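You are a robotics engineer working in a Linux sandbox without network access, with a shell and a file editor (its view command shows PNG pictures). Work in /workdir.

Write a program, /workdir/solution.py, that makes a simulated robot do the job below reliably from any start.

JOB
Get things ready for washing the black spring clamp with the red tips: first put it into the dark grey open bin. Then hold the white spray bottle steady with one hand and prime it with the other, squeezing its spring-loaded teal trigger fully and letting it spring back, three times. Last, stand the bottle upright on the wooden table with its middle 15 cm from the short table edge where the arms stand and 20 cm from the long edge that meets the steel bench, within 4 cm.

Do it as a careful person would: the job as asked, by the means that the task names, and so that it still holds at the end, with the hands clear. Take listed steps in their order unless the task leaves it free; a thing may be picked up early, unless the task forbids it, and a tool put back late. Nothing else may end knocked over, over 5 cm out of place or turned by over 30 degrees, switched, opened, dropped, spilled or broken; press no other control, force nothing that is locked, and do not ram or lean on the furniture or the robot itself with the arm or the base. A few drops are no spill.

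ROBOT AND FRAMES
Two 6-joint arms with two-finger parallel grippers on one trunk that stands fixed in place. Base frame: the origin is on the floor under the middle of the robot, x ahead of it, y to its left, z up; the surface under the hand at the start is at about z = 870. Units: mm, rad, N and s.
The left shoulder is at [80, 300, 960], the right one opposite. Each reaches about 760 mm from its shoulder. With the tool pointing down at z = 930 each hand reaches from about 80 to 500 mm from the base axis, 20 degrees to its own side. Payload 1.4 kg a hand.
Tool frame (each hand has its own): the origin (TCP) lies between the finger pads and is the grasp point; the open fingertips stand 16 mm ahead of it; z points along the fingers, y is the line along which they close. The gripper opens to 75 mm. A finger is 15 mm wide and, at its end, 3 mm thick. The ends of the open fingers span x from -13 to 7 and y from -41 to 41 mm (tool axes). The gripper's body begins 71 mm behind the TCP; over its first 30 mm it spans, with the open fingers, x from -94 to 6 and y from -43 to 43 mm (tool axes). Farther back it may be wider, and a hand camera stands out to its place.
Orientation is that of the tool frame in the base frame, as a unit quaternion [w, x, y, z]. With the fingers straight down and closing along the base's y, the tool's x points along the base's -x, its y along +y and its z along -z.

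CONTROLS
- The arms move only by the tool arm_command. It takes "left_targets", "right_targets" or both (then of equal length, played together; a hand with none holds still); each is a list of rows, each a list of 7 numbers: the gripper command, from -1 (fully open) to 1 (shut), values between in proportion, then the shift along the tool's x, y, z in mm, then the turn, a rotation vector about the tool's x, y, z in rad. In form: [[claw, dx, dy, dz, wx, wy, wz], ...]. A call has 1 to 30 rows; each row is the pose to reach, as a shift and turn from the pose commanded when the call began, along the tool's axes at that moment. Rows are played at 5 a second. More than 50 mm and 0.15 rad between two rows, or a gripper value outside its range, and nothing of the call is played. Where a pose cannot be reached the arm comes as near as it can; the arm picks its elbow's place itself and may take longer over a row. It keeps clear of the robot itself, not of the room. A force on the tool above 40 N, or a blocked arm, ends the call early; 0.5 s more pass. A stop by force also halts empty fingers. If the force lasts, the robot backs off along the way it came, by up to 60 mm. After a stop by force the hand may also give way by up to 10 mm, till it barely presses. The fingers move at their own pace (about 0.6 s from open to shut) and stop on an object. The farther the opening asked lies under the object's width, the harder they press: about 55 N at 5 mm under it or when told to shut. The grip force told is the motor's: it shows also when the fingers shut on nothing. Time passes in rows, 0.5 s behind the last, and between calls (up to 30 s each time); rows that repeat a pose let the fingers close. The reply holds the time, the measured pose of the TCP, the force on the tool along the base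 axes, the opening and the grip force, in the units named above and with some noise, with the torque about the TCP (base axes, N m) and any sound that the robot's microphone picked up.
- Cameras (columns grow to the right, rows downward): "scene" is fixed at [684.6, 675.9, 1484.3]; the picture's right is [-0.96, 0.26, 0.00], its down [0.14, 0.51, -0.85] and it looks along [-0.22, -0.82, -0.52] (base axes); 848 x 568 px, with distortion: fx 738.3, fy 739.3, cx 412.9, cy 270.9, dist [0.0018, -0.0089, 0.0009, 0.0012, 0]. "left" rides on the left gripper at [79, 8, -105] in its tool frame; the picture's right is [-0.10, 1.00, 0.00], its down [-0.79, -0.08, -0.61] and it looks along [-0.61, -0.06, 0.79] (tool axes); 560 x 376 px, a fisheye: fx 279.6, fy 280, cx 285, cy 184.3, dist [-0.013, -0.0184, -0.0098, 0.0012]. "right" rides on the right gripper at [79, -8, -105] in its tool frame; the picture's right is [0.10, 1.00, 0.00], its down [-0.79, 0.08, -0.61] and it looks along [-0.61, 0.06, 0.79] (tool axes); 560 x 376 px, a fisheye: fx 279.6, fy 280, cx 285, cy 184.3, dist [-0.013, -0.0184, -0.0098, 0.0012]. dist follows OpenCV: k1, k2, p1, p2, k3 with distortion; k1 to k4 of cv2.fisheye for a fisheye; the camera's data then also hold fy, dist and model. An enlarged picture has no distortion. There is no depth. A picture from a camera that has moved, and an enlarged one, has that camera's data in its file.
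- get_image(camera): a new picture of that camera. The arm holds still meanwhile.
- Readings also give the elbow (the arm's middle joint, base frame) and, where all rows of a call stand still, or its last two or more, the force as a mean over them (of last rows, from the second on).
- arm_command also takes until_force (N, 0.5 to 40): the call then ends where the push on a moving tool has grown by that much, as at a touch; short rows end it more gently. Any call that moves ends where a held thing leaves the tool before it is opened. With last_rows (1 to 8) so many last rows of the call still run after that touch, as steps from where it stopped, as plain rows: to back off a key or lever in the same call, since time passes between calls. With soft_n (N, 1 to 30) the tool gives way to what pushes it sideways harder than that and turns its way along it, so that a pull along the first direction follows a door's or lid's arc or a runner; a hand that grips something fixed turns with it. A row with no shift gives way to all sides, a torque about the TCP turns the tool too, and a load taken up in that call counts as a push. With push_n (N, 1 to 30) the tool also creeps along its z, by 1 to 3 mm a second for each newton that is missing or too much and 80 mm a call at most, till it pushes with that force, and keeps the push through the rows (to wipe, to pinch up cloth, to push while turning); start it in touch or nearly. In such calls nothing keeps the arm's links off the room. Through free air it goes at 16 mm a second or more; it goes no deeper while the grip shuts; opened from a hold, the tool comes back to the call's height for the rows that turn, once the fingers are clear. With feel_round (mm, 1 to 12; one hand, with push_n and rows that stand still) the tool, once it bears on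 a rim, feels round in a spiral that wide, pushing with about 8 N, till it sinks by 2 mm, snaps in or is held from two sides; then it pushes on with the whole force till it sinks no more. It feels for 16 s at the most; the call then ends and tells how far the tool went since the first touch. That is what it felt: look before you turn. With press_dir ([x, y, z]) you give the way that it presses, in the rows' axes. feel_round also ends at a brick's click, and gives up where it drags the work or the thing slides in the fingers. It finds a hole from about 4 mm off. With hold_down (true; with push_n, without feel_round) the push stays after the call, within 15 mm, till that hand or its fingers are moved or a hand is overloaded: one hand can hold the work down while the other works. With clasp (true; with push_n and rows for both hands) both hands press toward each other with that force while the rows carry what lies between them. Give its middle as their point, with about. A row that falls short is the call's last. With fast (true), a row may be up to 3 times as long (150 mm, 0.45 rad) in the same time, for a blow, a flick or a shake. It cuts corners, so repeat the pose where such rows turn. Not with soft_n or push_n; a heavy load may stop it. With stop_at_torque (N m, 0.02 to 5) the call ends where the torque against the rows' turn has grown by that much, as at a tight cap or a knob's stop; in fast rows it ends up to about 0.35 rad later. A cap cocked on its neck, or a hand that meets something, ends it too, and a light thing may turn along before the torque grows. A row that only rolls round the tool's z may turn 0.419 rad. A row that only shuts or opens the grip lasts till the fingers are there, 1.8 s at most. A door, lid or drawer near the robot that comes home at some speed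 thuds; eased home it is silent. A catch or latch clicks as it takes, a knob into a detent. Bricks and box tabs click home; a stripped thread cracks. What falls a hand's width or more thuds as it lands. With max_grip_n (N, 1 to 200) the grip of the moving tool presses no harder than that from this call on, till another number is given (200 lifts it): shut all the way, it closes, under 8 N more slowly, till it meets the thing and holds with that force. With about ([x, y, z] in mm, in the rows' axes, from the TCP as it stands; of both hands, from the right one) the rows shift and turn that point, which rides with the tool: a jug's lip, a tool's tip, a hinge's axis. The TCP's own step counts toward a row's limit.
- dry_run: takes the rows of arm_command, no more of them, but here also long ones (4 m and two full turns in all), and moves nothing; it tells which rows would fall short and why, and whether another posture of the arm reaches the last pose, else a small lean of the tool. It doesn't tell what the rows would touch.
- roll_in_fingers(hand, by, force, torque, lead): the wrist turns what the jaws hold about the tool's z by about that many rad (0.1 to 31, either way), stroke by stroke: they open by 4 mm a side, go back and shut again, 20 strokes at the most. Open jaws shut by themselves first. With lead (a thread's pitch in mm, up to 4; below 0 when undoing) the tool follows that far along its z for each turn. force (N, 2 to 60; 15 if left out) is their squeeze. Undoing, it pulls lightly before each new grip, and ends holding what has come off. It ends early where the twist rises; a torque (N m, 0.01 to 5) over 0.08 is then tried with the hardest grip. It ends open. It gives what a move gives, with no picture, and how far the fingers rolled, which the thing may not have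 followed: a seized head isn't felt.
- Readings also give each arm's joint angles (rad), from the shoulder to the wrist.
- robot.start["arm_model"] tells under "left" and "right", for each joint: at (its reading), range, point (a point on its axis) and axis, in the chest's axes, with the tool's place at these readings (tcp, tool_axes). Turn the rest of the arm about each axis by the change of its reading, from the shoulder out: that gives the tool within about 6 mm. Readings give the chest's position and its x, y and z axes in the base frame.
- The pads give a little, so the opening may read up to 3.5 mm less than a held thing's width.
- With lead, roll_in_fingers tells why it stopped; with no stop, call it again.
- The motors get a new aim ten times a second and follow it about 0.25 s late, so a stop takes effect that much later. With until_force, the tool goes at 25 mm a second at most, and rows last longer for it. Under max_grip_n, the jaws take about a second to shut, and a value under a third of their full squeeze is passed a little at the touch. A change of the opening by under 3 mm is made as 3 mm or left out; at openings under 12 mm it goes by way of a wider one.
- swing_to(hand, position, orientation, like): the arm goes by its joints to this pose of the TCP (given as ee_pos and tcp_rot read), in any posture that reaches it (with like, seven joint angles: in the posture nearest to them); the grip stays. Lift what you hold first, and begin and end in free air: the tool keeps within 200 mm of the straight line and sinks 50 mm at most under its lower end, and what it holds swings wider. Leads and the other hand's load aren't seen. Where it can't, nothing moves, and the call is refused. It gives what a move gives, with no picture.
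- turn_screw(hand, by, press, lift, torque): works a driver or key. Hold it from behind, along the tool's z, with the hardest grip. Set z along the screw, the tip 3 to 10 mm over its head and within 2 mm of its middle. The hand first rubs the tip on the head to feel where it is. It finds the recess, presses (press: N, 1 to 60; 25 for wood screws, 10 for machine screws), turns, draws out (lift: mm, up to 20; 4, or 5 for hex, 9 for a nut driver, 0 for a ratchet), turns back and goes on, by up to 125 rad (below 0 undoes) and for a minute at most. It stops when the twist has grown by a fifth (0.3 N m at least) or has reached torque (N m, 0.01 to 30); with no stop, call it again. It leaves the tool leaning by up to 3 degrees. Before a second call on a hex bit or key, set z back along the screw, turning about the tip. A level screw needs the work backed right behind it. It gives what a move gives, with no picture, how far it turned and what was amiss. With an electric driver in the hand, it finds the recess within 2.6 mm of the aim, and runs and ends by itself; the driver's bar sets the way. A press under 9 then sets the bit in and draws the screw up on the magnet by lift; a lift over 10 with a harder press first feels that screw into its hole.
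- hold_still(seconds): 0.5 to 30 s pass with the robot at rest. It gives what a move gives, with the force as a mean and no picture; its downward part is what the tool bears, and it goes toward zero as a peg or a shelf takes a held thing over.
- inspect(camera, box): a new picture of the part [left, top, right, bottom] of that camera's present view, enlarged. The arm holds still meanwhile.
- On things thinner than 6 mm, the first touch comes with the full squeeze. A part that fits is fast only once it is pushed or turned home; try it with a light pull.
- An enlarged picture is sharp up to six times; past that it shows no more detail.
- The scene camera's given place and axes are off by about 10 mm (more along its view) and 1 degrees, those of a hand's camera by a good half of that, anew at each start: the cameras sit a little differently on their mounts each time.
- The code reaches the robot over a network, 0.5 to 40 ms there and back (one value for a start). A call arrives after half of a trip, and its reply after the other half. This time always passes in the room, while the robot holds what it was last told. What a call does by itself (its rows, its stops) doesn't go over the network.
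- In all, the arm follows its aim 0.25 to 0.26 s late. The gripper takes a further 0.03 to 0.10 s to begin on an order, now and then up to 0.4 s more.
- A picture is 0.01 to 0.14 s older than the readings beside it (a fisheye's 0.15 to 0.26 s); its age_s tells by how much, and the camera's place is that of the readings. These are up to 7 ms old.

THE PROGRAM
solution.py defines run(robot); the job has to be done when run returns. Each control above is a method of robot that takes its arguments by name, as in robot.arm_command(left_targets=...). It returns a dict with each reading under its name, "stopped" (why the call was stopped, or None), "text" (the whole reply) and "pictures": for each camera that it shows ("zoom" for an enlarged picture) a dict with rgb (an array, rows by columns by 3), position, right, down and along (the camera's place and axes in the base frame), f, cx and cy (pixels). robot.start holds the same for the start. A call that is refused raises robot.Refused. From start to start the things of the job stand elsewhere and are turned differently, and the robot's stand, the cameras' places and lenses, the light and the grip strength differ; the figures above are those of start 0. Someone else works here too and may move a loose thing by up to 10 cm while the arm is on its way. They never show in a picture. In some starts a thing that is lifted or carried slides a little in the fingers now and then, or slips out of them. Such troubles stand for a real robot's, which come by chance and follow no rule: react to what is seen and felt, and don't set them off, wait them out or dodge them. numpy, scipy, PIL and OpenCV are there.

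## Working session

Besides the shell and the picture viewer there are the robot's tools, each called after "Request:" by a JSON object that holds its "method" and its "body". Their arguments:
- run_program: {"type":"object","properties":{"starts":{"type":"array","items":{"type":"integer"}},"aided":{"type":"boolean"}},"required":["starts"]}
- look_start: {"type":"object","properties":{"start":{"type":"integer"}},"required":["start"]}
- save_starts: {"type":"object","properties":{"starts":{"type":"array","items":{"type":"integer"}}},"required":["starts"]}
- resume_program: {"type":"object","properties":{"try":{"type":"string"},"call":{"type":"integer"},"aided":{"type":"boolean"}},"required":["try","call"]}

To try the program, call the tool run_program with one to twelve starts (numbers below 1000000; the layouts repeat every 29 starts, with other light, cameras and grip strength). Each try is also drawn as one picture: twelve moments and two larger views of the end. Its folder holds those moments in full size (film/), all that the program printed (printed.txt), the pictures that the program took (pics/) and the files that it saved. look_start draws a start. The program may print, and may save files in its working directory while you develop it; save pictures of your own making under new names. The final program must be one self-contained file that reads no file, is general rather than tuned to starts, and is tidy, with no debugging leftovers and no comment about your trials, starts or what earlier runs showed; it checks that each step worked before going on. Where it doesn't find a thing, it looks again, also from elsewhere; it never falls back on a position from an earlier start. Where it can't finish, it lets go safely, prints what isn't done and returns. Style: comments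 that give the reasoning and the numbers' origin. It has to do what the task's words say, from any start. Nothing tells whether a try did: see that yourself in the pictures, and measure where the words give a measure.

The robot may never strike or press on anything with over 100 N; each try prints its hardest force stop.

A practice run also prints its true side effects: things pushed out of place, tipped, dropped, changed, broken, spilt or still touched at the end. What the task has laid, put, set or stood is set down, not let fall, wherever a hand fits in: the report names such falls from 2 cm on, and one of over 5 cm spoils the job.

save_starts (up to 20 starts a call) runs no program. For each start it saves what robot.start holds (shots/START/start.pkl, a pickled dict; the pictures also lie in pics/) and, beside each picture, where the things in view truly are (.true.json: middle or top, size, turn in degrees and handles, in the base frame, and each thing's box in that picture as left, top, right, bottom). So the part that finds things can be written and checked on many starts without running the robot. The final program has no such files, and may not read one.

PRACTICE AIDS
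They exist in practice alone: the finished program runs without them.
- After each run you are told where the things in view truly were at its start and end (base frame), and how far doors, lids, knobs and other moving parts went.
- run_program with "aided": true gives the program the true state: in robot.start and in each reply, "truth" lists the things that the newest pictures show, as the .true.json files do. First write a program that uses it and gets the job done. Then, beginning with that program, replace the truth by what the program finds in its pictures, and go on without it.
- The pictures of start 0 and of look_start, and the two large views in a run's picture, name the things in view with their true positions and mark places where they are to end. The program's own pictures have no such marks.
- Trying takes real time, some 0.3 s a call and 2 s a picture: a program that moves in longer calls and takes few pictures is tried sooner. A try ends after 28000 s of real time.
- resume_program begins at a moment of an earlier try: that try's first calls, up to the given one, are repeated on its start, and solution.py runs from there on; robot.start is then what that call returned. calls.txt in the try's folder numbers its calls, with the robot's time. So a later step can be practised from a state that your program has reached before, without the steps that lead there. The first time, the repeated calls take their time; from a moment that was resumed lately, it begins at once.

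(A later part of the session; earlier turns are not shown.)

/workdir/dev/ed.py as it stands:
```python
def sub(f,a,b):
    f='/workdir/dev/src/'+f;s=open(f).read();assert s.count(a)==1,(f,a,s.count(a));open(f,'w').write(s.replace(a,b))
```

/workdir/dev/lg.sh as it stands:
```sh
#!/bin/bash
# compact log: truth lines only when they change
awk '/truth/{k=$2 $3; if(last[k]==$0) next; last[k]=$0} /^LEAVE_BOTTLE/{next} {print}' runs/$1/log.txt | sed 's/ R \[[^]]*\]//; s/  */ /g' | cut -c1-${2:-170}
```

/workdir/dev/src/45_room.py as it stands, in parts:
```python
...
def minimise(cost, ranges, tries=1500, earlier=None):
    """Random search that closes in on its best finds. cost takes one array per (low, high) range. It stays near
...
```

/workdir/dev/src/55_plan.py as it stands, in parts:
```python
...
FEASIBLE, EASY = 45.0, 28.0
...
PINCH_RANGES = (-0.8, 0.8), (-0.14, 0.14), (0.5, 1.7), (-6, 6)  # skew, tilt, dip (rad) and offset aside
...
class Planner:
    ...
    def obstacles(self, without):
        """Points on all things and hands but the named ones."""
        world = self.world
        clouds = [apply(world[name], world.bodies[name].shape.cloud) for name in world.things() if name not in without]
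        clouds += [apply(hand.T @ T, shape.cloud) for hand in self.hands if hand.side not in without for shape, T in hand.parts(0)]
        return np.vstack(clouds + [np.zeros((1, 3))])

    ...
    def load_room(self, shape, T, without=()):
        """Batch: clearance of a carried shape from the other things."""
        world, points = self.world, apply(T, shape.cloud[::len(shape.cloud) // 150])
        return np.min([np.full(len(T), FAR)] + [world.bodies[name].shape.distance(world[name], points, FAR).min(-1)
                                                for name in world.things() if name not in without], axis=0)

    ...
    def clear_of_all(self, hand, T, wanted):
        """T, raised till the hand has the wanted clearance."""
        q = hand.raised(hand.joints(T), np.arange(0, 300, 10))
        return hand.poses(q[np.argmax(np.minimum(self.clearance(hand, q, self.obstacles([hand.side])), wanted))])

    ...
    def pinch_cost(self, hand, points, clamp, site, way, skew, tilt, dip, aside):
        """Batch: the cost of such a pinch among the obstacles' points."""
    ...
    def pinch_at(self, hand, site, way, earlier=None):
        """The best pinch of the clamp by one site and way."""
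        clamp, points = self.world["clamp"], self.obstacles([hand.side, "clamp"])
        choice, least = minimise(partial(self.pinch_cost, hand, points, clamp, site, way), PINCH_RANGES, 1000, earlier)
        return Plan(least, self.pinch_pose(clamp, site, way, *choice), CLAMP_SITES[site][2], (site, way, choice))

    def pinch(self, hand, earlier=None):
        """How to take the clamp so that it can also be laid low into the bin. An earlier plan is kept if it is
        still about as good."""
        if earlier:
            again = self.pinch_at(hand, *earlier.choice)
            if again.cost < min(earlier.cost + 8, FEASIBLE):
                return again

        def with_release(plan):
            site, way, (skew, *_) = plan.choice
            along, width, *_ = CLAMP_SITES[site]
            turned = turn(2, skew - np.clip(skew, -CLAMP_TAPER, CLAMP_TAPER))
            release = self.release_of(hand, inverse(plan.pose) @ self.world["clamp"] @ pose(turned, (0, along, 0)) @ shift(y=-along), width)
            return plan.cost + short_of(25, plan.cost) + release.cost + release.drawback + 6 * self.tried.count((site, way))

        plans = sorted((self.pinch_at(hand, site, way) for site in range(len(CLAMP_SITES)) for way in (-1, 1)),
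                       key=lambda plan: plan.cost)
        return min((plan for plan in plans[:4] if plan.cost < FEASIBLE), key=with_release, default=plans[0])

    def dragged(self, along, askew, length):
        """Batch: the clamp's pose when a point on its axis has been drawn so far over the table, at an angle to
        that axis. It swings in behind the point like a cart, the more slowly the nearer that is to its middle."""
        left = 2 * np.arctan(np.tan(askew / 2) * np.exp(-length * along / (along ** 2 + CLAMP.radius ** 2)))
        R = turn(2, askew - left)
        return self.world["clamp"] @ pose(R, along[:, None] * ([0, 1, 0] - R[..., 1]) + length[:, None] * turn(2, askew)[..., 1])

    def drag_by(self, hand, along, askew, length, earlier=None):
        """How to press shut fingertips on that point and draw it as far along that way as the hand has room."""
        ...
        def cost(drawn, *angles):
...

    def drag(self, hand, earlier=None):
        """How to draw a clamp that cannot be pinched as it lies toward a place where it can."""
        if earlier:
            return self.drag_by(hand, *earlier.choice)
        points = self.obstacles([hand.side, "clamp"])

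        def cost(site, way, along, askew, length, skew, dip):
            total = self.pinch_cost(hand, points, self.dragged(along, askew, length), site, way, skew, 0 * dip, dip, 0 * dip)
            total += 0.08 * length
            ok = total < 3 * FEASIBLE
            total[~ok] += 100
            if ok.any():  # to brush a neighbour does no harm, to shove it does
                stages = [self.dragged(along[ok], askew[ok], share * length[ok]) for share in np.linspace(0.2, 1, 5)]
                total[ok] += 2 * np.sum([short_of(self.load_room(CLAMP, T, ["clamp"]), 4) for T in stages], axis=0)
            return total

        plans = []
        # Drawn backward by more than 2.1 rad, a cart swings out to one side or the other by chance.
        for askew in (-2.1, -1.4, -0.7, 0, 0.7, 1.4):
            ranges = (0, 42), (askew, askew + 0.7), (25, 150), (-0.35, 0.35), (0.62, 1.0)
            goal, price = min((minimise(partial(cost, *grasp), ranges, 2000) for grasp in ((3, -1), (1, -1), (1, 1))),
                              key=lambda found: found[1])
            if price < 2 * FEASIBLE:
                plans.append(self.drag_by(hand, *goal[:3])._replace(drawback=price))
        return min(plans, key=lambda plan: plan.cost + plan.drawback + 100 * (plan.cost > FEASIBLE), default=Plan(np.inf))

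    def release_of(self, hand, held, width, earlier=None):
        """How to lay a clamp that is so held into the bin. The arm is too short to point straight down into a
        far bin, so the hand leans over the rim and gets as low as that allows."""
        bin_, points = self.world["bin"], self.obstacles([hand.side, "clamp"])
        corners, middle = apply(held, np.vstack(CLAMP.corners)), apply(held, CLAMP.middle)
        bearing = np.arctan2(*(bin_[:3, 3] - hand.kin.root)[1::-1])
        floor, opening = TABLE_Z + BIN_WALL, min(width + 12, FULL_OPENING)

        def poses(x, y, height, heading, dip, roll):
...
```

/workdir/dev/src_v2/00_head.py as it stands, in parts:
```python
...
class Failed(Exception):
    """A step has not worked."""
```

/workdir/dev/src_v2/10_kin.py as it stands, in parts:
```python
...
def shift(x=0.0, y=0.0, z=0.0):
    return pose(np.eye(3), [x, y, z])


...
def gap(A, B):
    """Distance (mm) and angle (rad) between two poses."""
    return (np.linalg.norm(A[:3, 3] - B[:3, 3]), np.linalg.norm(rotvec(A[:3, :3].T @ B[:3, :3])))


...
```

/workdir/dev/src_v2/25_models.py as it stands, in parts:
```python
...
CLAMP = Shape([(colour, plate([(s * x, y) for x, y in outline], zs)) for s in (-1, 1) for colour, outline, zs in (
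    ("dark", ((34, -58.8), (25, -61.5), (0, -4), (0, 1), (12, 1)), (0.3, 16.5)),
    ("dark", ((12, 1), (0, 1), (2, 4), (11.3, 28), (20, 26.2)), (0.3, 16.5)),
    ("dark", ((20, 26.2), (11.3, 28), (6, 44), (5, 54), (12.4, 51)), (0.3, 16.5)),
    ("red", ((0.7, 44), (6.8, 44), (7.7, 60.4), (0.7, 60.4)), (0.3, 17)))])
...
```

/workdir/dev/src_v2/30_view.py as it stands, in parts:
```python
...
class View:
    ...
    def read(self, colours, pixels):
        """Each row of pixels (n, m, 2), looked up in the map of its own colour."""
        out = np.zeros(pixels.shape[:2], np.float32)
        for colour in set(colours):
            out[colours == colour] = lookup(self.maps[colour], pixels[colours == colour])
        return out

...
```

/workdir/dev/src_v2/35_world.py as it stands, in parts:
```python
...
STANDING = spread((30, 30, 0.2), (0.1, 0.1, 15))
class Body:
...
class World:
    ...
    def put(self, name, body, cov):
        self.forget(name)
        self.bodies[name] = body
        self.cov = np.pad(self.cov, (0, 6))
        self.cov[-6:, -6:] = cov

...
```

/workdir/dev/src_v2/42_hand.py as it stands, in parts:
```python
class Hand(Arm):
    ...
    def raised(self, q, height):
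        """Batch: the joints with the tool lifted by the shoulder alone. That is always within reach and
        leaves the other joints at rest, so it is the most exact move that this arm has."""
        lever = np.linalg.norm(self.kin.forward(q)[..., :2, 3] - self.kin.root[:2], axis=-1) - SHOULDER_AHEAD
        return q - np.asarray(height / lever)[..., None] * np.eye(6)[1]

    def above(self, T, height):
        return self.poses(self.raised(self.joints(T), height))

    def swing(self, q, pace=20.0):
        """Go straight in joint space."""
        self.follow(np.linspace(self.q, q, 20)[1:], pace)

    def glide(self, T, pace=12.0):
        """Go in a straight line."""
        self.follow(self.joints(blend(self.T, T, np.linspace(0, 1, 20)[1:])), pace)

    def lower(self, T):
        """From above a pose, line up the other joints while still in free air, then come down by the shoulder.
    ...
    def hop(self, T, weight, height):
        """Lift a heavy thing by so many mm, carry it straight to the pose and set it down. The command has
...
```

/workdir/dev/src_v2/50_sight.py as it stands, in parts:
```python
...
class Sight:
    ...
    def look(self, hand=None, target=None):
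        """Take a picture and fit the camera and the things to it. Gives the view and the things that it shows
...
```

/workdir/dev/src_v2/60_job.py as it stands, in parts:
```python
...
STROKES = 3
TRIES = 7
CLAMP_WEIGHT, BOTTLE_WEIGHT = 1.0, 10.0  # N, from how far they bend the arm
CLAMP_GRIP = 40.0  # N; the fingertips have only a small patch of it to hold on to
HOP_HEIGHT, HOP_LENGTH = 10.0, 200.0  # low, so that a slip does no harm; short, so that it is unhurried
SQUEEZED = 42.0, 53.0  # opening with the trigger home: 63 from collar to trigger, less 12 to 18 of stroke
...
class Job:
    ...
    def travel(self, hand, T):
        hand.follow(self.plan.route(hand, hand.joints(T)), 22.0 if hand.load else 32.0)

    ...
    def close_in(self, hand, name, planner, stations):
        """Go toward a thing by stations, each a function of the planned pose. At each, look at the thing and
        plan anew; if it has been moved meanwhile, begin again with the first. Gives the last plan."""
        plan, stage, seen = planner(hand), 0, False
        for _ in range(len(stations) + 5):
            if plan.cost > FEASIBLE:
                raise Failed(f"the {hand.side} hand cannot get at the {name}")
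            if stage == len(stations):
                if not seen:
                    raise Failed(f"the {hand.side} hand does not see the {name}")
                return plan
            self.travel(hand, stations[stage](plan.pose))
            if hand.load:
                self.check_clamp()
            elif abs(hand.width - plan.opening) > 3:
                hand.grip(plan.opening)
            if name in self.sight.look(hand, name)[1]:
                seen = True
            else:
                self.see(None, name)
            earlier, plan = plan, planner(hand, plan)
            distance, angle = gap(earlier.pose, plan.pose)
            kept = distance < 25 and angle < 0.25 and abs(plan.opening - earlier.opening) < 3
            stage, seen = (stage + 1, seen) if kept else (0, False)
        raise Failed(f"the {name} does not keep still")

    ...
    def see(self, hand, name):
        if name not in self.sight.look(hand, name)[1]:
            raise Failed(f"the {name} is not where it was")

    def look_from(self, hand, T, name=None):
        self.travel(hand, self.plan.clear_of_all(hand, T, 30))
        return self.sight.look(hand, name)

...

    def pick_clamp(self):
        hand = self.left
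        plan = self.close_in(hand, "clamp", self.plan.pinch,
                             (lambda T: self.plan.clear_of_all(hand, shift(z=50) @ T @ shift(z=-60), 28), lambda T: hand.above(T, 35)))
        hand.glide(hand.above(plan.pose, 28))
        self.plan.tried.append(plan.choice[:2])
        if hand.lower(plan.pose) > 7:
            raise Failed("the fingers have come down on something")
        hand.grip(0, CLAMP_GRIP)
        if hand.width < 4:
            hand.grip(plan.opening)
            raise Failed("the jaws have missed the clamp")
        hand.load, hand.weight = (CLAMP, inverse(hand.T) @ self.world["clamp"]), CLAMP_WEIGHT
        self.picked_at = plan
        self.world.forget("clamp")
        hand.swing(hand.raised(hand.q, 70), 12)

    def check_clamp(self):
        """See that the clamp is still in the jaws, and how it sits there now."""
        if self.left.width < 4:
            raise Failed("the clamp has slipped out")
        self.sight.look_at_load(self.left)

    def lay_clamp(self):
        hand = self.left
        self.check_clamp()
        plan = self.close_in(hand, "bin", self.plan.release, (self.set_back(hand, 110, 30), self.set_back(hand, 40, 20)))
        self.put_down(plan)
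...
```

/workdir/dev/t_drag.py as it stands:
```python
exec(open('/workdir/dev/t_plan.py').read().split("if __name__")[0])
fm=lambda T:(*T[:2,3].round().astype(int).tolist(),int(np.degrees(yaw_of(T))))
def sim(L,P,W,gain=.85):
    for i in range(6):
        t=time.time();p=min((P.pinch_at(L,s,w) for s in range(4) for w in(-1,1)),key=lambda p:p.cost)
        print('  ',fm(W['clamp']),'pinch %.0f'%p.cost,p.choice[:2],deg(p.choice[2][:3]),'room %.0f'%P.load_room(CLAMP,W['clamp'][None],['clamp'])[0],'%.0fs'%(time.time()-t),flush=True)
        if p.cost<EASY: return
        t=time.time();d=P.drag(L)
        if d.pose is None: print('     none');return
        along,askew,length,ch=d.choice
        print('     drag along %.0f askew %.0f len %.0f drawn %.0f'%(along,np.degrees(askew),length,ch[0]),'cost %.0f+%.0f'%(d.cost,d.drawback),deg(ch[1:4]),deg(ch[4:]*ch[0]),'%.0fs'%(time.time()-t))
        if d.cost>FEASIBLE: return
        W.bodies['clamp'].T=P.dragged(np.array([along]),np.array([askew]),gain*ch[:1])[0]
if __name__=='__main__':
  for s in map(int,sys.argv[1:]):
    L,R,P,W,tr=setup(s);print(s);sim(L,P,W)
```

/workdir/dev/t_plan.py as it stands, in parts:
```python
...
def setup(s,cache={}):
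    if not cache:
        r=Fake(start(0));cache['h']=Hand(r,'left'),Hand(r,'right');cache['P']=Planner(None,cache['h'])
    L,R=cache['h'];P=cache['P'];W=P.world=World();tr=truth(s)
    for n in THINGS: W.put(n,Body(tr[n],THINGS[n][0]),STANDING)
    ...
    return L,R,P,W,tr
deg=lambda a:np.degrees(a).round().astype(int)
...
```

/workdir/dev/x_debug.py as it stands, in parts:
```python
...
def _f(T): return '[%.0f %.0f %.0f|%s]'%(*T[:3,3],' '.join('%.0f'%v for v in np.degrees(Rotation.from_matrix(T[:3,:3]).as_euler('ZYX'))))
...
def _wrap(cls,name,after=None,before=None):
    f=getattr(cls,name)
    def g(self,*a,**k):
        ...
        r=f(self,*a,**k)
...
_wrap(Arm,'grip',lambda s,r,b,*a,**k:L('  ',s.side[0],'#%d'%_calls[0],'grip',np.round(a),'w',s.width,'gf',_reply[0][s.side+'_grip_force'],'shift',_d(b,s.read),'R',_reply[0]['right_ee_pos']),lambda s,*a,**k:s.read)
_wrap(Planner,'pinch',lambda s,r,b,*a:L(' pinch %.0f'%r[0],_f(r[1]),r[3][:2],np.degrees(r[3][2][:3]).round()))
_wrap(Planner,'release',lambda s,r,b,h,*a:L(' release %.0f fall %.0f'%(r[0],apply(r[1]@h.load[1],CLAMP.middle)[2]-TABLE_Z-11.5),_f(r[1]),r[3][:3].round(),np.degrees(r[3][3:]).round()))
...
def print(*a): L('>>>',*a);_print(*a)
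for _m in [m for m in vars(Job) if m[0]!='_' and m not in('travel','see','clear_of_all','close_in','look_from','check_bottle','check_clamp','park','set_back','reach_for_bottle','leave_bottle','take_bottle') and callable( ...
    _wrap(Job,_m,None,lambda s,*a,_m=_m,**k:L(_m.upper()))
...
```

```bash
cd /workdir && export OMP_NUM_THREADS=1 && cat > /tmp/a.py <<'EOF'
exec(open('/workdir/dev/t_drag.py').read().split("if __name__=='__main__':\n  for s in map(int,sys.argv[1:])")[0])
L,R,P,W,tr=setup(14)
pts=P.obstacles(['left','clamp'])
for askew in(90,100,110,120,130):
  for length in(80,100,120,140,160):
    T=P.dragged(np.array([42.]),np.radians([askew]),np.array([length*1.]))
    room=min(P.load_room(CLAMP,P.dragged(np.array([42.]),np.radians([askew]),np.array([length*s])),['clamp'])[0] for s in(.2,.4,.6,.8,1))
    C=W['clamp'];W.bodies['clamp'].T=T[0];ps=[P.pinch_at(L,s,-1) for s in(1,2,3)];W.bodies['clamp'].T=C
    print(askew,length,fm(T[0]),'room %.0f'%room,[('%.0f'%p.cost,*deg(p.choice[2][:3]).tolist()) for p in ps])
EOF
python3 /tmp/a.py
```

```text
90 80 (747, 231, 25) room 7 [('55', 45, 8, 39), ('73', 46, 8, 40), ('70', 44, 8, 42)]
90 100 (731, 235, 32) room -11 [('41', 33, 8, 42), ('33', 34, 8, 44), ('32', 30, 8, 45)]
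90 120 (714, 238, 38) room -17 [('22', 20, 8, 45), ('19', 12, 8, 46), ('24', 11, 8, 44)]
90 140 (697, 242, 43) room -17 [('18', 3, 8, 44), ('25', -2, 8, 45), ('96', -9, 8, 43)]
90 160 (680, 246, 48) room -17 [('37', -17, 8, 42), ('122', -13, 7, 45), ('142', -1, 0, 36)]
100 80 (748, 218, 26) room 5 [('56', 46, 3, 37), ('41', 41, 8, 40), ('78', 46, 8, 40)]
100 100 (732, 218, 33) room -0 [('32', 27, 6, 39), ('29', 30, 8, 43), ('32', 25, 8, 44)]
100 120 (716, 218, 40) room -2 [('30', 15, 8, 41), ('21', 14, 8, 44), ('22', 6, 8, 44)]
100 140 (700, 219, 46) room -2 [('20', -5, 8, 43), ('26', -8, 8, 42), ('49', -15, 8, 41)]
100 160 (682, 219, 51) room -3 [('40', -21, 8, 42), ('127', -22, 8, 44), ('143', 4, 3, 50)]
110 80 (751, 204, 26) room 16 [('98', 45, -8, 36), ('49', 42, 3, 38), ('39', 38, 8, 40)]
110 100 (736, 201, 34) room 16 [('54', 29, -3, 36), ('31', 24, 4, 40), ('29', 23, 8, 43)]
110 120 (721, 198, 41) room 16 [('92', 16, -3, 39), ('40', 5, 8, 39), ('23', 5, 8, 44)]
110 140 (705, 196, 47) room 15 [('95', -9, 7, 38), ('23', -8, 8, 41), ('29', -14, 8, 43)]
110 160 (689, 193, 54) room 14 [('30', -22, 8, 39), ('25', -22, 8, 44), ('37', -21, 8, 50)]
120 80 (755, 191, 25) room 26 [('162', 44, 6, 34), ('98', 45, -8, 36), ('48', 43, 3, 37)]
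120 100 (742, 184, 33) room 28 [('188', 27, -7, 32), ('65', 29, -8, 36), ('44', 25, 3, 37)]
120 120 (729, 179, 40) room 23 [('172', 19, 3, 36), ('99', 14, -4, 35), ('93', 9, 2, 38)]
120 140 (715, 173, 47) room 9 [('142', 12, 0, 35), ('142', -2, -3, 34), ('93', -9, 5, 37)]
120 160 (700, 168, 54) room -1 [('115', 5, -3, 42), ('115', 9, -1, 45), ('47', -25, 6, 37)]
130 80 (761, 178, 23) room 36 [('190', 46, -3, 31), ('163', 46, 7, 34), ('118', 46, -4, 36)]
130 100 (750, 169, 31) room 40 [('190', 42, -8, 34), ('190', 40, -3, 36), ('113', 32, -8, 34)]
130 120 (739, 160, 38) room 27 [('190', 15, -3, 33), ('171', 16, 3, 33), ('172', 14, -3, 33)]
130 140 (727, 152, 46) room 10 [('175', 8, -7, 32), ('150', 7, -4, 36), ('146', 14, -3, 38)]
130 160 (714, 144, 53) room -1 [('149', -4, -6, 33), ('120', 0, -7, 36), ('119', 4, -6, 38)]
```

```bash
cd /workdir && export OMP_NUM_THREADS=1 && python3 - <<'EOF'
exec(open('/workdir/dev/ed.py').read())
sub('55_plan.py','''        def cost(site, way, along, askew, length, skew, dip):
            total = self.pinch_cost(hand, points, self.dragged(along, askew, length), site, way, skew, 0 * dip, dip, 0 * dip)
            total += 0.08 * length
''','''        def cost(site, way, along, askew, length, *pinch):
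            total = self.pinch_cost(hand, points, self.dragged(along, askew, length), site, way, *pinch) + 0.08 * length
''')
sub('55_plan.py','''(25, 150), (-0.35, 0.35), (0.62, 1.0)
            goal, price = min((minimise(partial(cost, *grasp), ranges, 2000) for grasp in ((3, -1), (1, -1), (1, 1))),''','''(25, 150), (-0.5, 0.5), PINCH_RANGES[1], (0.62, 1.0), PINCH_RANGES[3]
            goal, price = min((minimise(partial(cost, *grasp), ranges, 4000) for grasp in ((3, -1), (1, -1), (1, 1))),''')
EOF
python3 dev/t_drag.py 14 5 24
```

```text
14
   (806, 223, -3) pinch 839 (0, -1) [46  8 29] room 34 0s
     drag along 24 askew 115 len 137 drawn 30 cost 40+31 [-8 27 70] [  9  -3 -10] 6s
   (785, 213, 3) pinch 411 (3, -1) [46  8 29] room 40 0s
     drag along 23 askew 94 len 110 drawn 110 cost 29+27 [-14  32  58] [ 21   7 -18] 9s
   (701, 205, 26) pinch 23 (2, -1) [14  8 44] room 5 1s
5
   (697, 165, 166) pinch 42 (1, 1) [46  8 38] room 14 2s
     drag along 40 askew -63 len 66 drawn 66 cost 1+13 [  7  46 -33] [-7  4 -3] 18s
   (653, 148, 149) pinch 10 (1, -1) [-21  -3  38] room 33 2s
24
   (692, 261, 170) pinch 38 (2, 1) [43  8 38] room 24 2s
     drag along 42 askew -100 len 47 drawn 47 cost 2+18 [-13  51 -68] [-5  6  2] 23s
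   (665, 272, 155) pinch 15 (1, -1) [-25  -5  51] room 36 3s
```

```bash
cd /workdir && export OMP_NUM_THREADS=1 && python3 - <<'EOF'
exec(open('/workdir/dev/ed.py').read())
sub('55_plan.py','''    def pinch(self, hand, earlier=None):
        """How to take the clamp so that it can also be laid low into the bin. An earlier plan is kept if it is
        still about as good."""
        if earlier:
            again = self.pinch_at(hand, *earlier.choice)
            if again.cost < min(earlier.cost + 8, FEASIBLE):
                return again

        def with_release''','''    def pinch(self, hand):
        """How to take the clamp so that it can also be laid low into the bin."""
        def with_release''')
sub('55_plan.py','''    def drag(self, hand, earlier=None):
        """How to draw a clamp that cannot be pinched as it lies toward a place where it can."""
        if earlier:
            return self.drag_by(hand, *earlier.choice)
''','''    def drag(self, hand):
        """How to draw a clamp that cannot be pinched as it lies toward a place where it can."""
''')
sub('55_plan.py','''    def release_of(self''','''    def pinch_or_drag(self, hand, earlier=None):
        """A pinch, unless it is hard and a drag makes for an easier one. An earlier plan is kept if the clamp
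        is still there and the plan still about as good."""
        if earlier:
            again = self.pinch_at(hand, *earlier.choice) if earlier.end is None else self.drag_by(hand, *earlier.choice)
            if again.cost < min(earlier.cost + 10, FEASIBLE) and gap(again.pose, earlier.pose)[0] < 25:
                return again
        pinch = self.pinch(hand)
        if pinch.cost < EASY:
            return pinch
        drag = self.drag(hand)
        return drag if drag.cost < FEASIBLE and (drag.drawback < pinch.cost - 5 or pinch.cost > FEASIBLE) else pinch

    def release_of(self''')
sub('60_job.py','''            if name in self.sight.look(hand, name)[1]:
                seen = True
            else:
                self.see(None, name)
            earlier''','''            seen |= self.look_at(hand, name)
            earlier''')
sub('60_job.py','''    def look_from(self''','''    def look_at(self, hand, name):
        """Whether the hand sees a thing. If not, the scene camera has to."""
        seen = name in self.sight.look(hand, name)[1]
        if not seen:
            self.see(None, name)
        return seen

    def look_from(self''')
sub('60_job.py','''    def pick_clamp(self):
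        hand = self.left
        plan = self.close_in(hand, "clamp", self.plan.pinch,
                             (lambda T: self.plan.clear_of_all(hand, shift(z=50) @ T @ shift(z=-60), 28), lambda T: hand.above(T, 35)))
        hand.glide(hand.above(plan.pose, 28))
        self.plan.tried.append''','''    def pick_clamp(self):
        hand = self.left

        def behind(T):
            return self.plan.clear_of_all(hand, shift(z=50) @ T @ shift(z=-60), 28)

        for _ in range(MOST_DRAGS):
            plan = self.close_in(hand, "clamp", self.plan.pinch_or_drag, (behind, lambda T: hand.above(T, 35)))
            hand.glide(hand.above(plan.pose, 28))
            if plan.end is None:
                return self.pinch_clamp(plan)
            self.drag_clamp(plan)
            self.travel(hand, behind(plan.end))
            self.look_at(hand, "clamp")
        raise Failed("the clamp does not come within reach")

    def drag_clamp(self, plan):
        hand, (along, askew, _, (drawn, *_)) = self.left, plan.choice
        if hand.lower(plan.pose) > 9:
            raise Failed("the fingers have come down on something")
        hand.hop(plan.end, -DRAG_PRESS, -3)
        self.world.put("clamp", Body(self.plan.dragged(*np.array([[along, askew, 0.8 * drawn]]).T)[0], CLAMP), STANDING)
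        hand.swing(hand.raised(hand.q, 50), 12)

    def pinch_clamp(self, plan):
        hand = self.left
        self.plan.tried.append''')
sub('60_job.py','''TRIES = 7
''','''TRIES, MOST_DRAGS = 7, 5
''')
sub('60_job.py','''HOP_HEIGHT,''','''DRAG_PRESS = 4.0  # N; enough for the fingertips to hold it better than the table does
HOP_HEIGHT,''')
f='/workdir/dev/x_debug.py';s=open(f).read()
s=s.replace("""_wrap(Planner,'pinch',lambda s,r,b,*a:L(' pinch %.0f'%r[0],_f(r[1]),r[3][:2],np.degrees(r[3][2][:3]).round()))""","""_wrap(Planner,'pinch_or_drag',lambda s,r,b,*a:L(' pinch %.0f'%r[0],_f(r[1]),r[3][:2],np.degrees(r[3][2][:3]).round()) if r.end is None else L(' drag %.0f+%.0f'%(r[0],r.drawback),_f(r[1]),_f(r.end),'along %.0f askew %.0f len %.0f drawn %.0f'%(r[3][0],np.degrees(r[3][1]),r[3][2],r[3][3][0])))""").replace("not in('travel',","not in('travel','look_at',")
open(f,'w').write(s)
EOF
dev/build.sh
```

```text
built
```

Request:
{"method": "run_program", "body": {"starts": [5,24,14], "aided": true}}

```text
start 5: the program ran to its end; ended at 1697 s after 475 calls; force stops 0; side effects: none; picture: runs/033_start5/film.png
truly, at the start (base frame, mm): spring clamp middle [697.0, 165.0, 879.0], turned 166.0 degrees; parts bin middle [609.0, -32.0, 910.0], turned 153.0 degrees; spray bottle middle [668.0, -170.0, 1005.0], turned 0.0 degrees; spray bottle trigger middle [631.0, -170.0, 1095.0], turned to -0.0 degrees (shut 0.0, open 20.0); work table middle [2000.0, 90.0, 435.0], turned 0.0 degrees; hold-down block middle [560.0, 200.0, 900.0], turned 10.0 degrees; routing jig middle [570.0, 505.0, 895.0], turned -2.0 degrees; hold-down block middle [750.0, 285.0, 900.0], turned 170.0 degrees; wood screw middle [812.0, -285.0, 873.0], turned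 30.0 degrees; parts tub middle [795.0, 175.0, 895.0], turned 3.0 degrees; hex key middle [819.0, -386.0, 872.0], turned 0.0 degrees; hex nut middle [817.0, -250.0, 874.0], turned 0.0 degrees; hex nut middle [820.0, -320.0, 874.0], turned 20.0 degrees; wood screw middle [825.0, -410.0, 873.0], turned 4.0 degrees
truly, at the end (base frame, mm): spring clamp middle [697.0, 166.0, 879.0], turned 166.0 degrees; parts bin middle [609.0, -32.0, 910.0], turned 153.0 degrees; spray bottle middle [668.0, -170.0, 1005.0], turned 0.0 degrees; spray bottle trigger middle [631.0, -170.0, 1095.0], turned to -0.0 degrees (shut 0.0, open 20.0); work table middle [2000.0, 90.0, 435.0], turned 0.0 degrees; hold-down block middle [556.0, 202.0, 900.0], turned 10.0 degrees; routing jig middle [570.0, 505.0, 895.0], turned -2.0 degrees; hold-down block middle [750.0, 285.0, 900.0], turned 170.0 degrees; parts tub middle [795.0, 175.0, 895.0], turned 3.0 degrees; wood screw middle [812.0, -285.0, 873.0], turned 30.0 degrees; hex key middle [819.0, -386.0, 872.0], turned 0.0 degrees; hex nut middle [820.0, -320.0, 874.0], turned 20.0 degrees; hex nut middle [817.0, -250.0, 874.0], turned 0.0 degrees
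truly, parts that move: spray bottle trigger turns from 0 (shut) to 20 (open) degrees: -0 at the start, -0 to -0 on the way, -0 at the end
Trouble: the clamp does not come within reach.
Trouble: the clamp does not come within reach.
Trouble: the clamp does not come within reach.
Trouble: the clamp does not come within reach.
Trouble: the fingers have come down on something.
Trouble: the clamp does not come within reach.
Trouble: the clamp does not come within reach.
Not done: putting the clamp into the bin; priming the bottle; standing the bottle in its place.

start 24: the program ran to its end; ended at 157 s after 47 calls; force stops 0; side effects: none; picture: runs/033_start24/film.png
truly, at the start (base frame, mm): spring clamp middle [692.0, 261.0, 879.0], turned 170.0 degrees; parts bin middle [536.0, 154.0, 910.0], turned 16.0 degrees; spray bottle middle [668.0, -70.0, 1005.0], turned 0.0 degrees; spray bottle trigger middle [631.0, -70.0, 1095.0], turned to -0.0 degrees (shut 0.0, open 20.0); work table middle [2000.0, 190.0, 435.0], turned 0.0 degrees; hold-down block middle [560.0, 320.0, 900.0], turned 10.0 degrees; routing jig middle [570.0, 605.0, 895.0], turned -2.0 degrees; hold-down block middle [750.0, 405.0, 900.0], turned 170.0 degrees; parts tub middle [795.0, 295.0, 895.0], turned 3.0 degrees; hex key middle [819.0, -286.0, 872.0], turned 0.0 degrees; wood screw middle [825.0, -310.0, 873.0], turned 4.0 degrees; hex nut middle [820.0, -220.0, 874.0], turned 20.0 degrees; wood screw middle [812.0, -185.0, 873.0], turned 30.0 degrees; hex nut middle [817.0, -150.0, 874.0], turned 0.0 degrees
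truly, at the end (base frame, mm): spring clamp middle [660.0, 270.0, 879.0], turned 156.0 degrees; parts bin middle [536.0, 154.0, 910.0], turned 16.0 degrees; spray bottle middle [668.0, -70.0, 1005.0], turned 0.0 degrees; spray bottle trigger middle [631.0, -70.0, 1095.0], turned to -0.0 degrees (shut 0.0, open 20.0); work table middle [2000.0, 190.0, 435.0], turned 0.0 degrees; hold-down block middle [560.0, 320.0, 900.0], turned 10.0 degrees; routing jig middle [570.0, 605.0, 895.0], turned -2.0 degrees; hold-down block middle [750.0, 405.0, 900.0], turned 170.0 degrees; parts tub middle [795.0, 295.0, 895.0], turned 3.0 degrees; hex key middle [819.0, -286.0, 872.0], turned 0.0 degrees; wood screw middle [825.0, -310.0, 873.0], turned 4.0 degrees; hex nut middle [820.0, -220.0, 874.0], turned 20.0 degrees; wood screw middle [812.0, -185.0, 873.0], turned 30.0 degrees
truly, parts that move: spray bottle trigger turns from 0 (shut) to 20 (open) degrees: -0 at the start, -0 to -0 on the way, -0 at the end
Trouble: the left arm cannot reach that far.
Trouble: the left arm cannot reach that far.
Trouble: the left arm cannot reach that far.
Trouble: the left arm cannot reach that far.
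Trouble: the left arm cannot reach that far.
Trouble: the left arm cannot reach that far.
Trouble: the left arm cannot reach that far.
Not done: putting the clamp into the bin; priming the bottle; standing the bottle in its place.

start 14: the program ran to its end; ended at 82 s after 37 calls; force stops 0; side effects: none; picture: runs/033_start14/film.png
truly, at the start (base frame, mm): spring clamp middle [806.0, 223.0, 879.0], turned -3.0 degrees; parts bin middle [613.0, 85.0, 910.0], turned -170.0 degrees; spray bottle middle [768.0, -20.0, 1005.0], turned 0.0 degrees; spray bottle trigger middle [731.0, -20.0, 1095.0], turned to -0.0 degrees (shut 0.0, open 20.0); work table middle [2100.0, 240.0, 435.0], turned 0.0 degrees; hold-down block middle [660.0, 288.0, 900.0], turned 10.0 degrees
truly, at the end (base frame, mm): spring clamp middle [806.0, 223.0, 879.0], turned -3.0 degrees; parts bin middle [613.0, 85.0, 910.0], turned -170.0 degrees; spray bottle middle [768.0, -20.0, 1005.0], turned 0.0 degrees; spray bottle trigger middle [731.0, -20.0, 1095.0], turned to -0.0 degrees (shut 0.0, open 20.0); work table middle [2100.0, 240.0, 435.0], turned 0.0 degrees; hold-down block middle [660.0, 288.0, 900.0], turned 10.0 degrees
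truly, parts that move: spray bottle trigger turns from 0 (shut) to 20 (open) degrees: -0 at the start, -0 to -0 on the way, -0 at the end
Trouble: the left hand cannot get at the clamp.
Trouble: the left hand cannot get at the clamp.
Trouble: the left hand cannot get at the clamp.
Trouble: the left hand cannot get at the clamp.
Trouble: the left hand cannot get at the clamp.
Trouble: the left hand cannot get at the clamp.
Trouble: the left hand cannot get at the clamp.
Not done: putting the clamp into the bin; priming the bottle; standing the bottle in its place.
```

```bash
cd /workdir; dev/lg.sh 033_start5 190 | sed -n '/^BIN_CLAMP/,$p' | head -42; echo ------; dev/lg.sh 033_start24 190 | sed -n '/^BIN_CLAMP/,$p' | head -44; echo -----; dev/lg.sh 033_start14 190 | head -34
```

```text
BIN_CLAMP
PICK_CLAMP
 drag 5+16 [686 138 901|-147 43 -144] [631 193 904|-170 33 -166] along 42 askew -120 len 82 drawn 82
 l #10 move 194 [639 151 986|-147 42 -143] miss [-0.7 0.3 -0.4] [-0.2 0.2 -0.1] F [-2. 1. 1.] w 75.1
 l #11 grip [0.] w 0.0 gf 41.4 shift [ 0.7 -0.5 0. ] [-0.1 -0.2 -0. ]
 look 4 left clamp bo 45/29 bi 70/145 tu 99/204 bl 59/39 bl 99/134 cl 94/189 err [-3.4 14.4 10.6] [-0.2 -4.8 -1.7] [701 178 870|166 0 -0]
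 drag 5+0 [684 139 901|-147 43 -144] [629 194 904|-170 33 -166] along 42 askew -120 len 82 drawn 82
 l #13 move 68 [687 139 936|-145 44 -140] miss [-0. 0.7 -0.1] [0.1 0.1 0.4] F [-6. 2. -0.] w 0.0
 look 5 left clamp bi 99/159 tu 99/216 bl? 100/24 bl 93/136 cl 92/181 err [-2.5 12.6 10.5] [ 0.1 -4. -1. ] [701 177 870|167 0 -0]
 drag 5+0 [685 137 901|-147 43 -144] [629 191 904|-170 33 -166] along 42 askew -120 len 82 drawn 82
 l #15 move 3 [689 136 933|-145 44 -140] miss [ 1.8 -0.2 4.1] [-0.2 -0.5 -0. ] F [ 3. -2. 0.] w 0.0
DRAG_CLAMP
 l #16 move 2 [688 137 932|-145 44 -140] miss [1.6 0.1 3.2] [-0.1 -0.4 0.1] F [ 4. -1. -1.] w 0.0
 l #17 move 1 [688 137 931|-145 44 -140] miss [1.2 0. 2.4] [ 0. -0.5 0.1] F [ 4. -0. 1.] w 0.0
 l #18 move 28 [686 138 902|-147 43 -143] miss [0.3 0.1 0.1] [ 0. -0. -0.4] F [-0. -0. 2.] w 0.0
 r #19 hop 79 [630 194 904|-170 33 -166] miss [ 1. 2.4 -0. ] [0.1 0.2 0. ] w 0.0
 l #20 move 41 [632 194 945|-169 37 -165] miss [-0.6 1.1 -9.5] [ 0.4 0.9 -0.1] F [-0. -1. -2.] w 0.0
 l #21 move 76 [595 200 1011|-169 33 -165] miss [-0.3 0.5 8.2] [-0.4 -0.6 0.2] F [ 3. -1. 1.] w 0.0
 look 6 left clamp bo 48/82 bi 98/239 tu 95/184 bl 100/51 bl 100/116 cl 83/192 err [-2.2 8.3 7.4] [-0.2 -3.6 -1.2] [704 177 870|166 -0 -0]
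 NEW clamp [704 177 870|166 -0 -0]
 drag 2+16 [688 139 901|-166 49 -164] [619 124 903|169 39 -178] along 42 askew -64 len 74 drawn 73
 l #23 move 71 [639 145 989|-166 49 -164] miss [-2.9 0.8 -0.2] [ 0.2 0.5 -0.1] F [-7. 4. -2.] w 0.0
 look 7 left clamp bo 43/55 bi 82/200 tu 98/198 bl 78/27 bl 100/132 cl 93/193 err [-4.2 10.9 3.7] [-0. -3. -1.4] [702 176 870|166 0 -0]
 drag 2+0 [686 139 901|-165 49 -164] [618 123 903|169 39 -178] along 42 askew -64 len 74 drawn 74
 l #25 move 71 [689 138 937|-163 51 -161] miss [0.3 0.4 0.5] [0. 0.1 0.1] F [-4. 1. 1.] w 0.0
 look 8 left clamp bi 100/203 tu 99/205 bl? 0/9 bl 94/141 cl 92/182 err [-3.4 9. 9.6] [-0.3 -3.9 -1.5] [702 176 870|166 0 -0]
 drag 2+0 [686 138 902|-167 49 -164] [617 122 903|167 39 -178] along 42 askew -64 len 74 drawn 74
 l #27 move 12 [691 139 930|-165 52 -162] miss [2.3 1. 0.2] [-0.1 -0.5 -0.2] F [-0. 0. 1.] w 0.0
DRAG_CLAMP
 l #28 move 5 [688 138 926|-165 51 -162] miss [-1. 0.1 -2. ] [0.2 0.4 0.1] F [-1. 0. 1.] w 0.0
 l #29 move 24 [686 139 902|-167 49 -163] miss [-0.1 -0.4 -0.2] [-0.3 0.1 -0.1] F [-7. 1. 0.] w 0.0
 r #30 hop 73 [615 121 899|167 39 -178] miss [-2.1 -1.2 -4.7] [ 0.2 0.6 -0.5] w 0.0
 l #31 move 44 [617 120 944|167 43 -178] miss [-1.4 0.3 -5.8] [ 0.3 0.9 -0.2] F [ 2. -0. -1.] w 0.0
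 l #32 move 68 [581 132 999|168 39 -178] miss [ 0.2 -0.5 -0.8] [ 0.2 -0.1 0.1] F [ 2. 0. -2.] w 0.0
 look 9 left clamp bo 68/280 bi 79/503 tu 97/178 bl 100/39 bl 100/114 cl 93/189 err [1.5 7.6 7.2] [-0.9 -4.1 -1.2] [703 176 870|166 0 -0]
 NEW clamp [703 176 870|166 0 -0]
 drag 1+17 [688 139 901|-143 41 -149] [624 122 903|-136 29 -151] along 42 askew -61 len 68 drawn 68
 l #34 move 64 [642 144 990|-142 41 -149] miss [-0.1 0.7 0. ] [-0.1 0.1 0.1] F [-2. 0. 0.] w 0.0
 look 10 scene None bo 94/187 bi 90/157 tu 99/151 bl? 100/18 bl? 100/20 cl 91/90 
 look 11 left clamp bi? 27/117 tu 97/194 bl 98/54 bl 100/127 cl 94/198 err [-0. 5.7 9.8] [ 0. -4. -1.1] [703 177 870|166 0 -0]
 drag 1+0 [687 140 901|-143 41 -149] [624 122 903|-136 29 -151] along 42 askew -61 len 68 drawn 68
 l #37 move 70 [691 138 941|-140 43 -145] miss [ 1.4 -1.3 4. ] [-0.2 -0.5 -0.2] F [-5. 1. -0.] w 0.0
------
BIN_CLAMP
PICK_CLAMP
 drag 2+20 [684 232 901|-123 6 -137] [644 246 903|-125 7 -150] along 39 askew -100 len 45 drawn 45
 l #10 move 165 [649 250 996|-123 6 -137] miss [2.2 0.2 2. ] [-0.3 -0.2 0. ] F [-8. -1. -2.] w 75.0
 l #11 grip [0.] w 0.0 gf 39.2 shift [ 0.5 0. -0.4] [0. 0. 0.]
 look 4 left clamp bi 97/54 tu 87/198 bl 100/64 bl 99/86 cl 96/233 err [-0.8 -2.4 -1.8] [ 2.8 -1.3 -0.3] [693 264 870|170 0 -0]
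 drag 2+0 [683 231 901|-127 8 -137] [643 245 903|-128 9 -149] along 39 askew -100 len 45 drawn 45
 l #13 move 70 [686 230 938|-126 10 -134] miss [ 0.1 -0.2 2.4] [ 0.1 -0.2 0.2] F [-6. -0. -0.] w 0.0
 look 5 left clamp bi 100/29 tu 95/110 bl 100/30 bl 97/36 cl 97/206 err [ 1.6 1.5 -3.9] [ 2.6 -1.9 -0.2] [694 264 870|170 0 -0]
 drag 2+0 [684 231 901|-127 8 -137] [643 245 903|-129 9 -149] along 39 askew -100 len 45 drawn 45
 l #15 move 8 [686 231 929|-127 10 -135] miss [ 0.8 -0.3 -0.2] [ 0.2 -0.2 -0. ] F [-0. 1. 0.] w 0.0
DRAG_CLAMP
 l #16 move 25 [684 231 903|-127 8 -137] miss [-0.6 0.2 1.3] [ 0.1 0.1 -0.1] F [-4. 1. 0.] w 0.0
 truth spring clamp [[660.0, 270.0, 879.0], 156.0, 0]
 r #17 hop 43 [643 244 905|-129 9 -150] miss [-0.2 -1.1 1.4] [ 0.2 0.1 -0.3] w 0.0
 l #18 move 45 [645 244 950|-129 12 -146] miss [-0.4 0.3 -5.1] [0.2 0.6 0. ] F [-1. 0. -2.] w 0.0
>>> Trouble: the left arm cannot reach that far.
RECOVER
 l #19 move 43 [644 244 993|-128 15 -143] miss [ 1.1 0.2 -7.1] [0. 0.5 0. ] F [ 3. -0. -2.] w 0.0
 look 6 scene None bo 96/243 bi 97/214 tu 98/141 bl 94/31 bl? 100/24 cl 88/88 
 l #21 move 246 [409 299 1032|180 16 180] miss [-1.4 -0.5 2. ] [-0. -0.2 -0.2] F [3. 0. 1.] w 0.0
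 r #22 move 2 [411 -300 1030|180 16 -180] miss [ 0.8 0.1 -0. ] [-0. -0.3 -0.2] F [ 0. -1. 0.] w 0.0
 look 7 scene None bo 97/242 bi 97/216 tu 99/141 bl 97/63 bl 100/50 cl 85/100 
BIN_CLAMP
PICK_CLAMP
 pinch 18 [654 271 890|-134 38 -173] (1, -1) [-24. -5. 52.]
>>> Trouble: the left arm cannot reach that far.
RECOVER
 look 8 scene None bo 97/243 bi 97/215 tu 98/141 bl 97/63 bl 100/49 cl 77/102 
 l #25 move 3 [410 301 1030|-180 16 -180] miss [0.5 0.6 0.2] [-0.1 -0.2 0.3] F [-4. 0. -1.] w 0.0
 r #26 move 2 [410 -300 1028|-180 15 -180] miss [-0.4 0.6 -1.6] [-0.1 0.5 0.2] F [-5. -1. -2.] w 0.0
 look 9 scene None bo 97/239 bi 97/213 tu 98/141 bl 97/63 bl 100/50 cl 79/104 
BIN_CLAMP
PICK_CLAMP
 pinch 18 [655 271 890|-135 39 -174] (1, -1) [-25. -5. 51.]
>>> Trouble: the left arm cannot reach that far.
RECOVER
 look 10 scene None bo 96/239 bi 97/212 tu 99/141 bl 97/63 bl 100/49 cl 82/103 
 l #29 move 1 [411 300 1030|180 16 180] miss [ 1.2 -0. 0.2] [ 0.1 -0.1 -0.2] F [ 1. -0. 1.] w 0.0
 r #30 move 3 [412 -300 1030|180 16 -180] miss [1.4 0.4 0.2] [ 0.1 -0.1 -0. ] F [ 4. -0. 1.] w 0.0
 look 11 scene None bo 97/239 bi 97/212 tu 99/140 bl 97/63 bl 100/49 cl 82/103 
BIN_CLAMP
PICK_CLAMP
 pinch 18 [655 271 891|-132 38 -172] (1, -1) [-23. -6. 51.]
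-----
SURVEY
 truth spring clamp [[806.0, 223.0, 879.0], -3.0, 0]
 truth spray bottle [[768.0, -20.0, 1005.0], 0.0, 0]
 look 1 scene None bo 93/232 bi 82/223 tu 100/128 bl 100/78 bl 99/80 cl 96/110 
 NEW bottle [781 -37 870|178 -0 0]
 NEW bin [622 74 870|10 0 -0]
 NEW tub [909 253 870|3 -0 0]
 NEW block1 [671 280 870|10 -0 0]
 NEW block2 [863 365 870|170 0 0]
 NEW clamp [818 213 870|-3 -0 -0]
 l #2 move 82 [405 299 967|179 15 179] miss [-1.3 -0.2 -0.1] [ 0. -0. -0.1] F [-1. -1. -2.] w 75.0
 r #3 move 84 [407 -297 968|-179 15 180] miss [-0.2 0.7 2.3] [ 0.1 -0.4 0.1] F [ 4. -0. 0.] w 75.0
FIND_CORNER
 r #4 grip [0] w 0.0 gf 36.2 shift [-0.2 0.2 0.1] [-0. -0. 0.1]
 r #5 move 90 [409 -230 1028|-174 15 -180] miss [-0.8 0.1 -1.8] [-0.1 0.8 -0.1] F [-4. -2. -3.] w 0.0
 look 2 right None bo 100/31 bi 94/216 tu 96/46 bl 100/32 bl 96/47 cl? 0/4 err [ 0.6 -9.4 -3.8] [-1.7 1.1 -0.2] 
 NEW bottle [776 -28 870|175 -0 -0]
 corner [547 -308 870|-1 0 0] 0.66
 r #7 move 61 [411 -300 1031|-180 16 -180] miss [ 0.8 -0.3 0.6] [-0.2 -0.2 0.2] F [3. 2. 2.] w 0.0
 l #8 move 144 [498 239 1059|171 25 -180] miss [-2. -1.2 -1.1] [-0.1 0.3 -0.5] F [-6. 1. -4.] w 75.0
 look 3 left None bo? 100/14 bi 96/363 tu 99/83 bl 100/96 bl 100/40 cl 97/100 err [ 3.4 -1.3 0.2] [-1.6 -0.9 0.3] 
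BIN_CLAMP
PICK_CLAMP
 pinch 957 [802 212 888|118 60 164] (0, -1) [46. 8. 29.]
>>> Trouble: the left hand cannot get at the clamp.
RECOVER
 look 4 scene None bo 92/223 bi 81/223 tu 100/126 bl 100/78 bl 99/80 cl 95/109 
 l #11 move 112 [412 299 1031|-180 16 -180] miss [ 2.3 -0.6 1. ] [-0.2 -0.6 0.4] F [ 3. -1. 2.] w 75.0
 r #12 move 3 [408 -300 1030|180 15 180] miss [-1.9 -0.1 0.4] [ 0.2 0.2 -0.4] F [ 1. 1. -0.] w 0.0
 look 5 scene None bo 92/223 bi 79/247 tu 100/126 bl 100/78 bl 99/80 cl 89/112 
BIN_CLAMP
PICK_CLAMP
 pinch 960 [802 212 888|118 60 164] (0, -1) [46. 8. 29.]
>>> Trouble: the left hand cannot get at the clamp.
```

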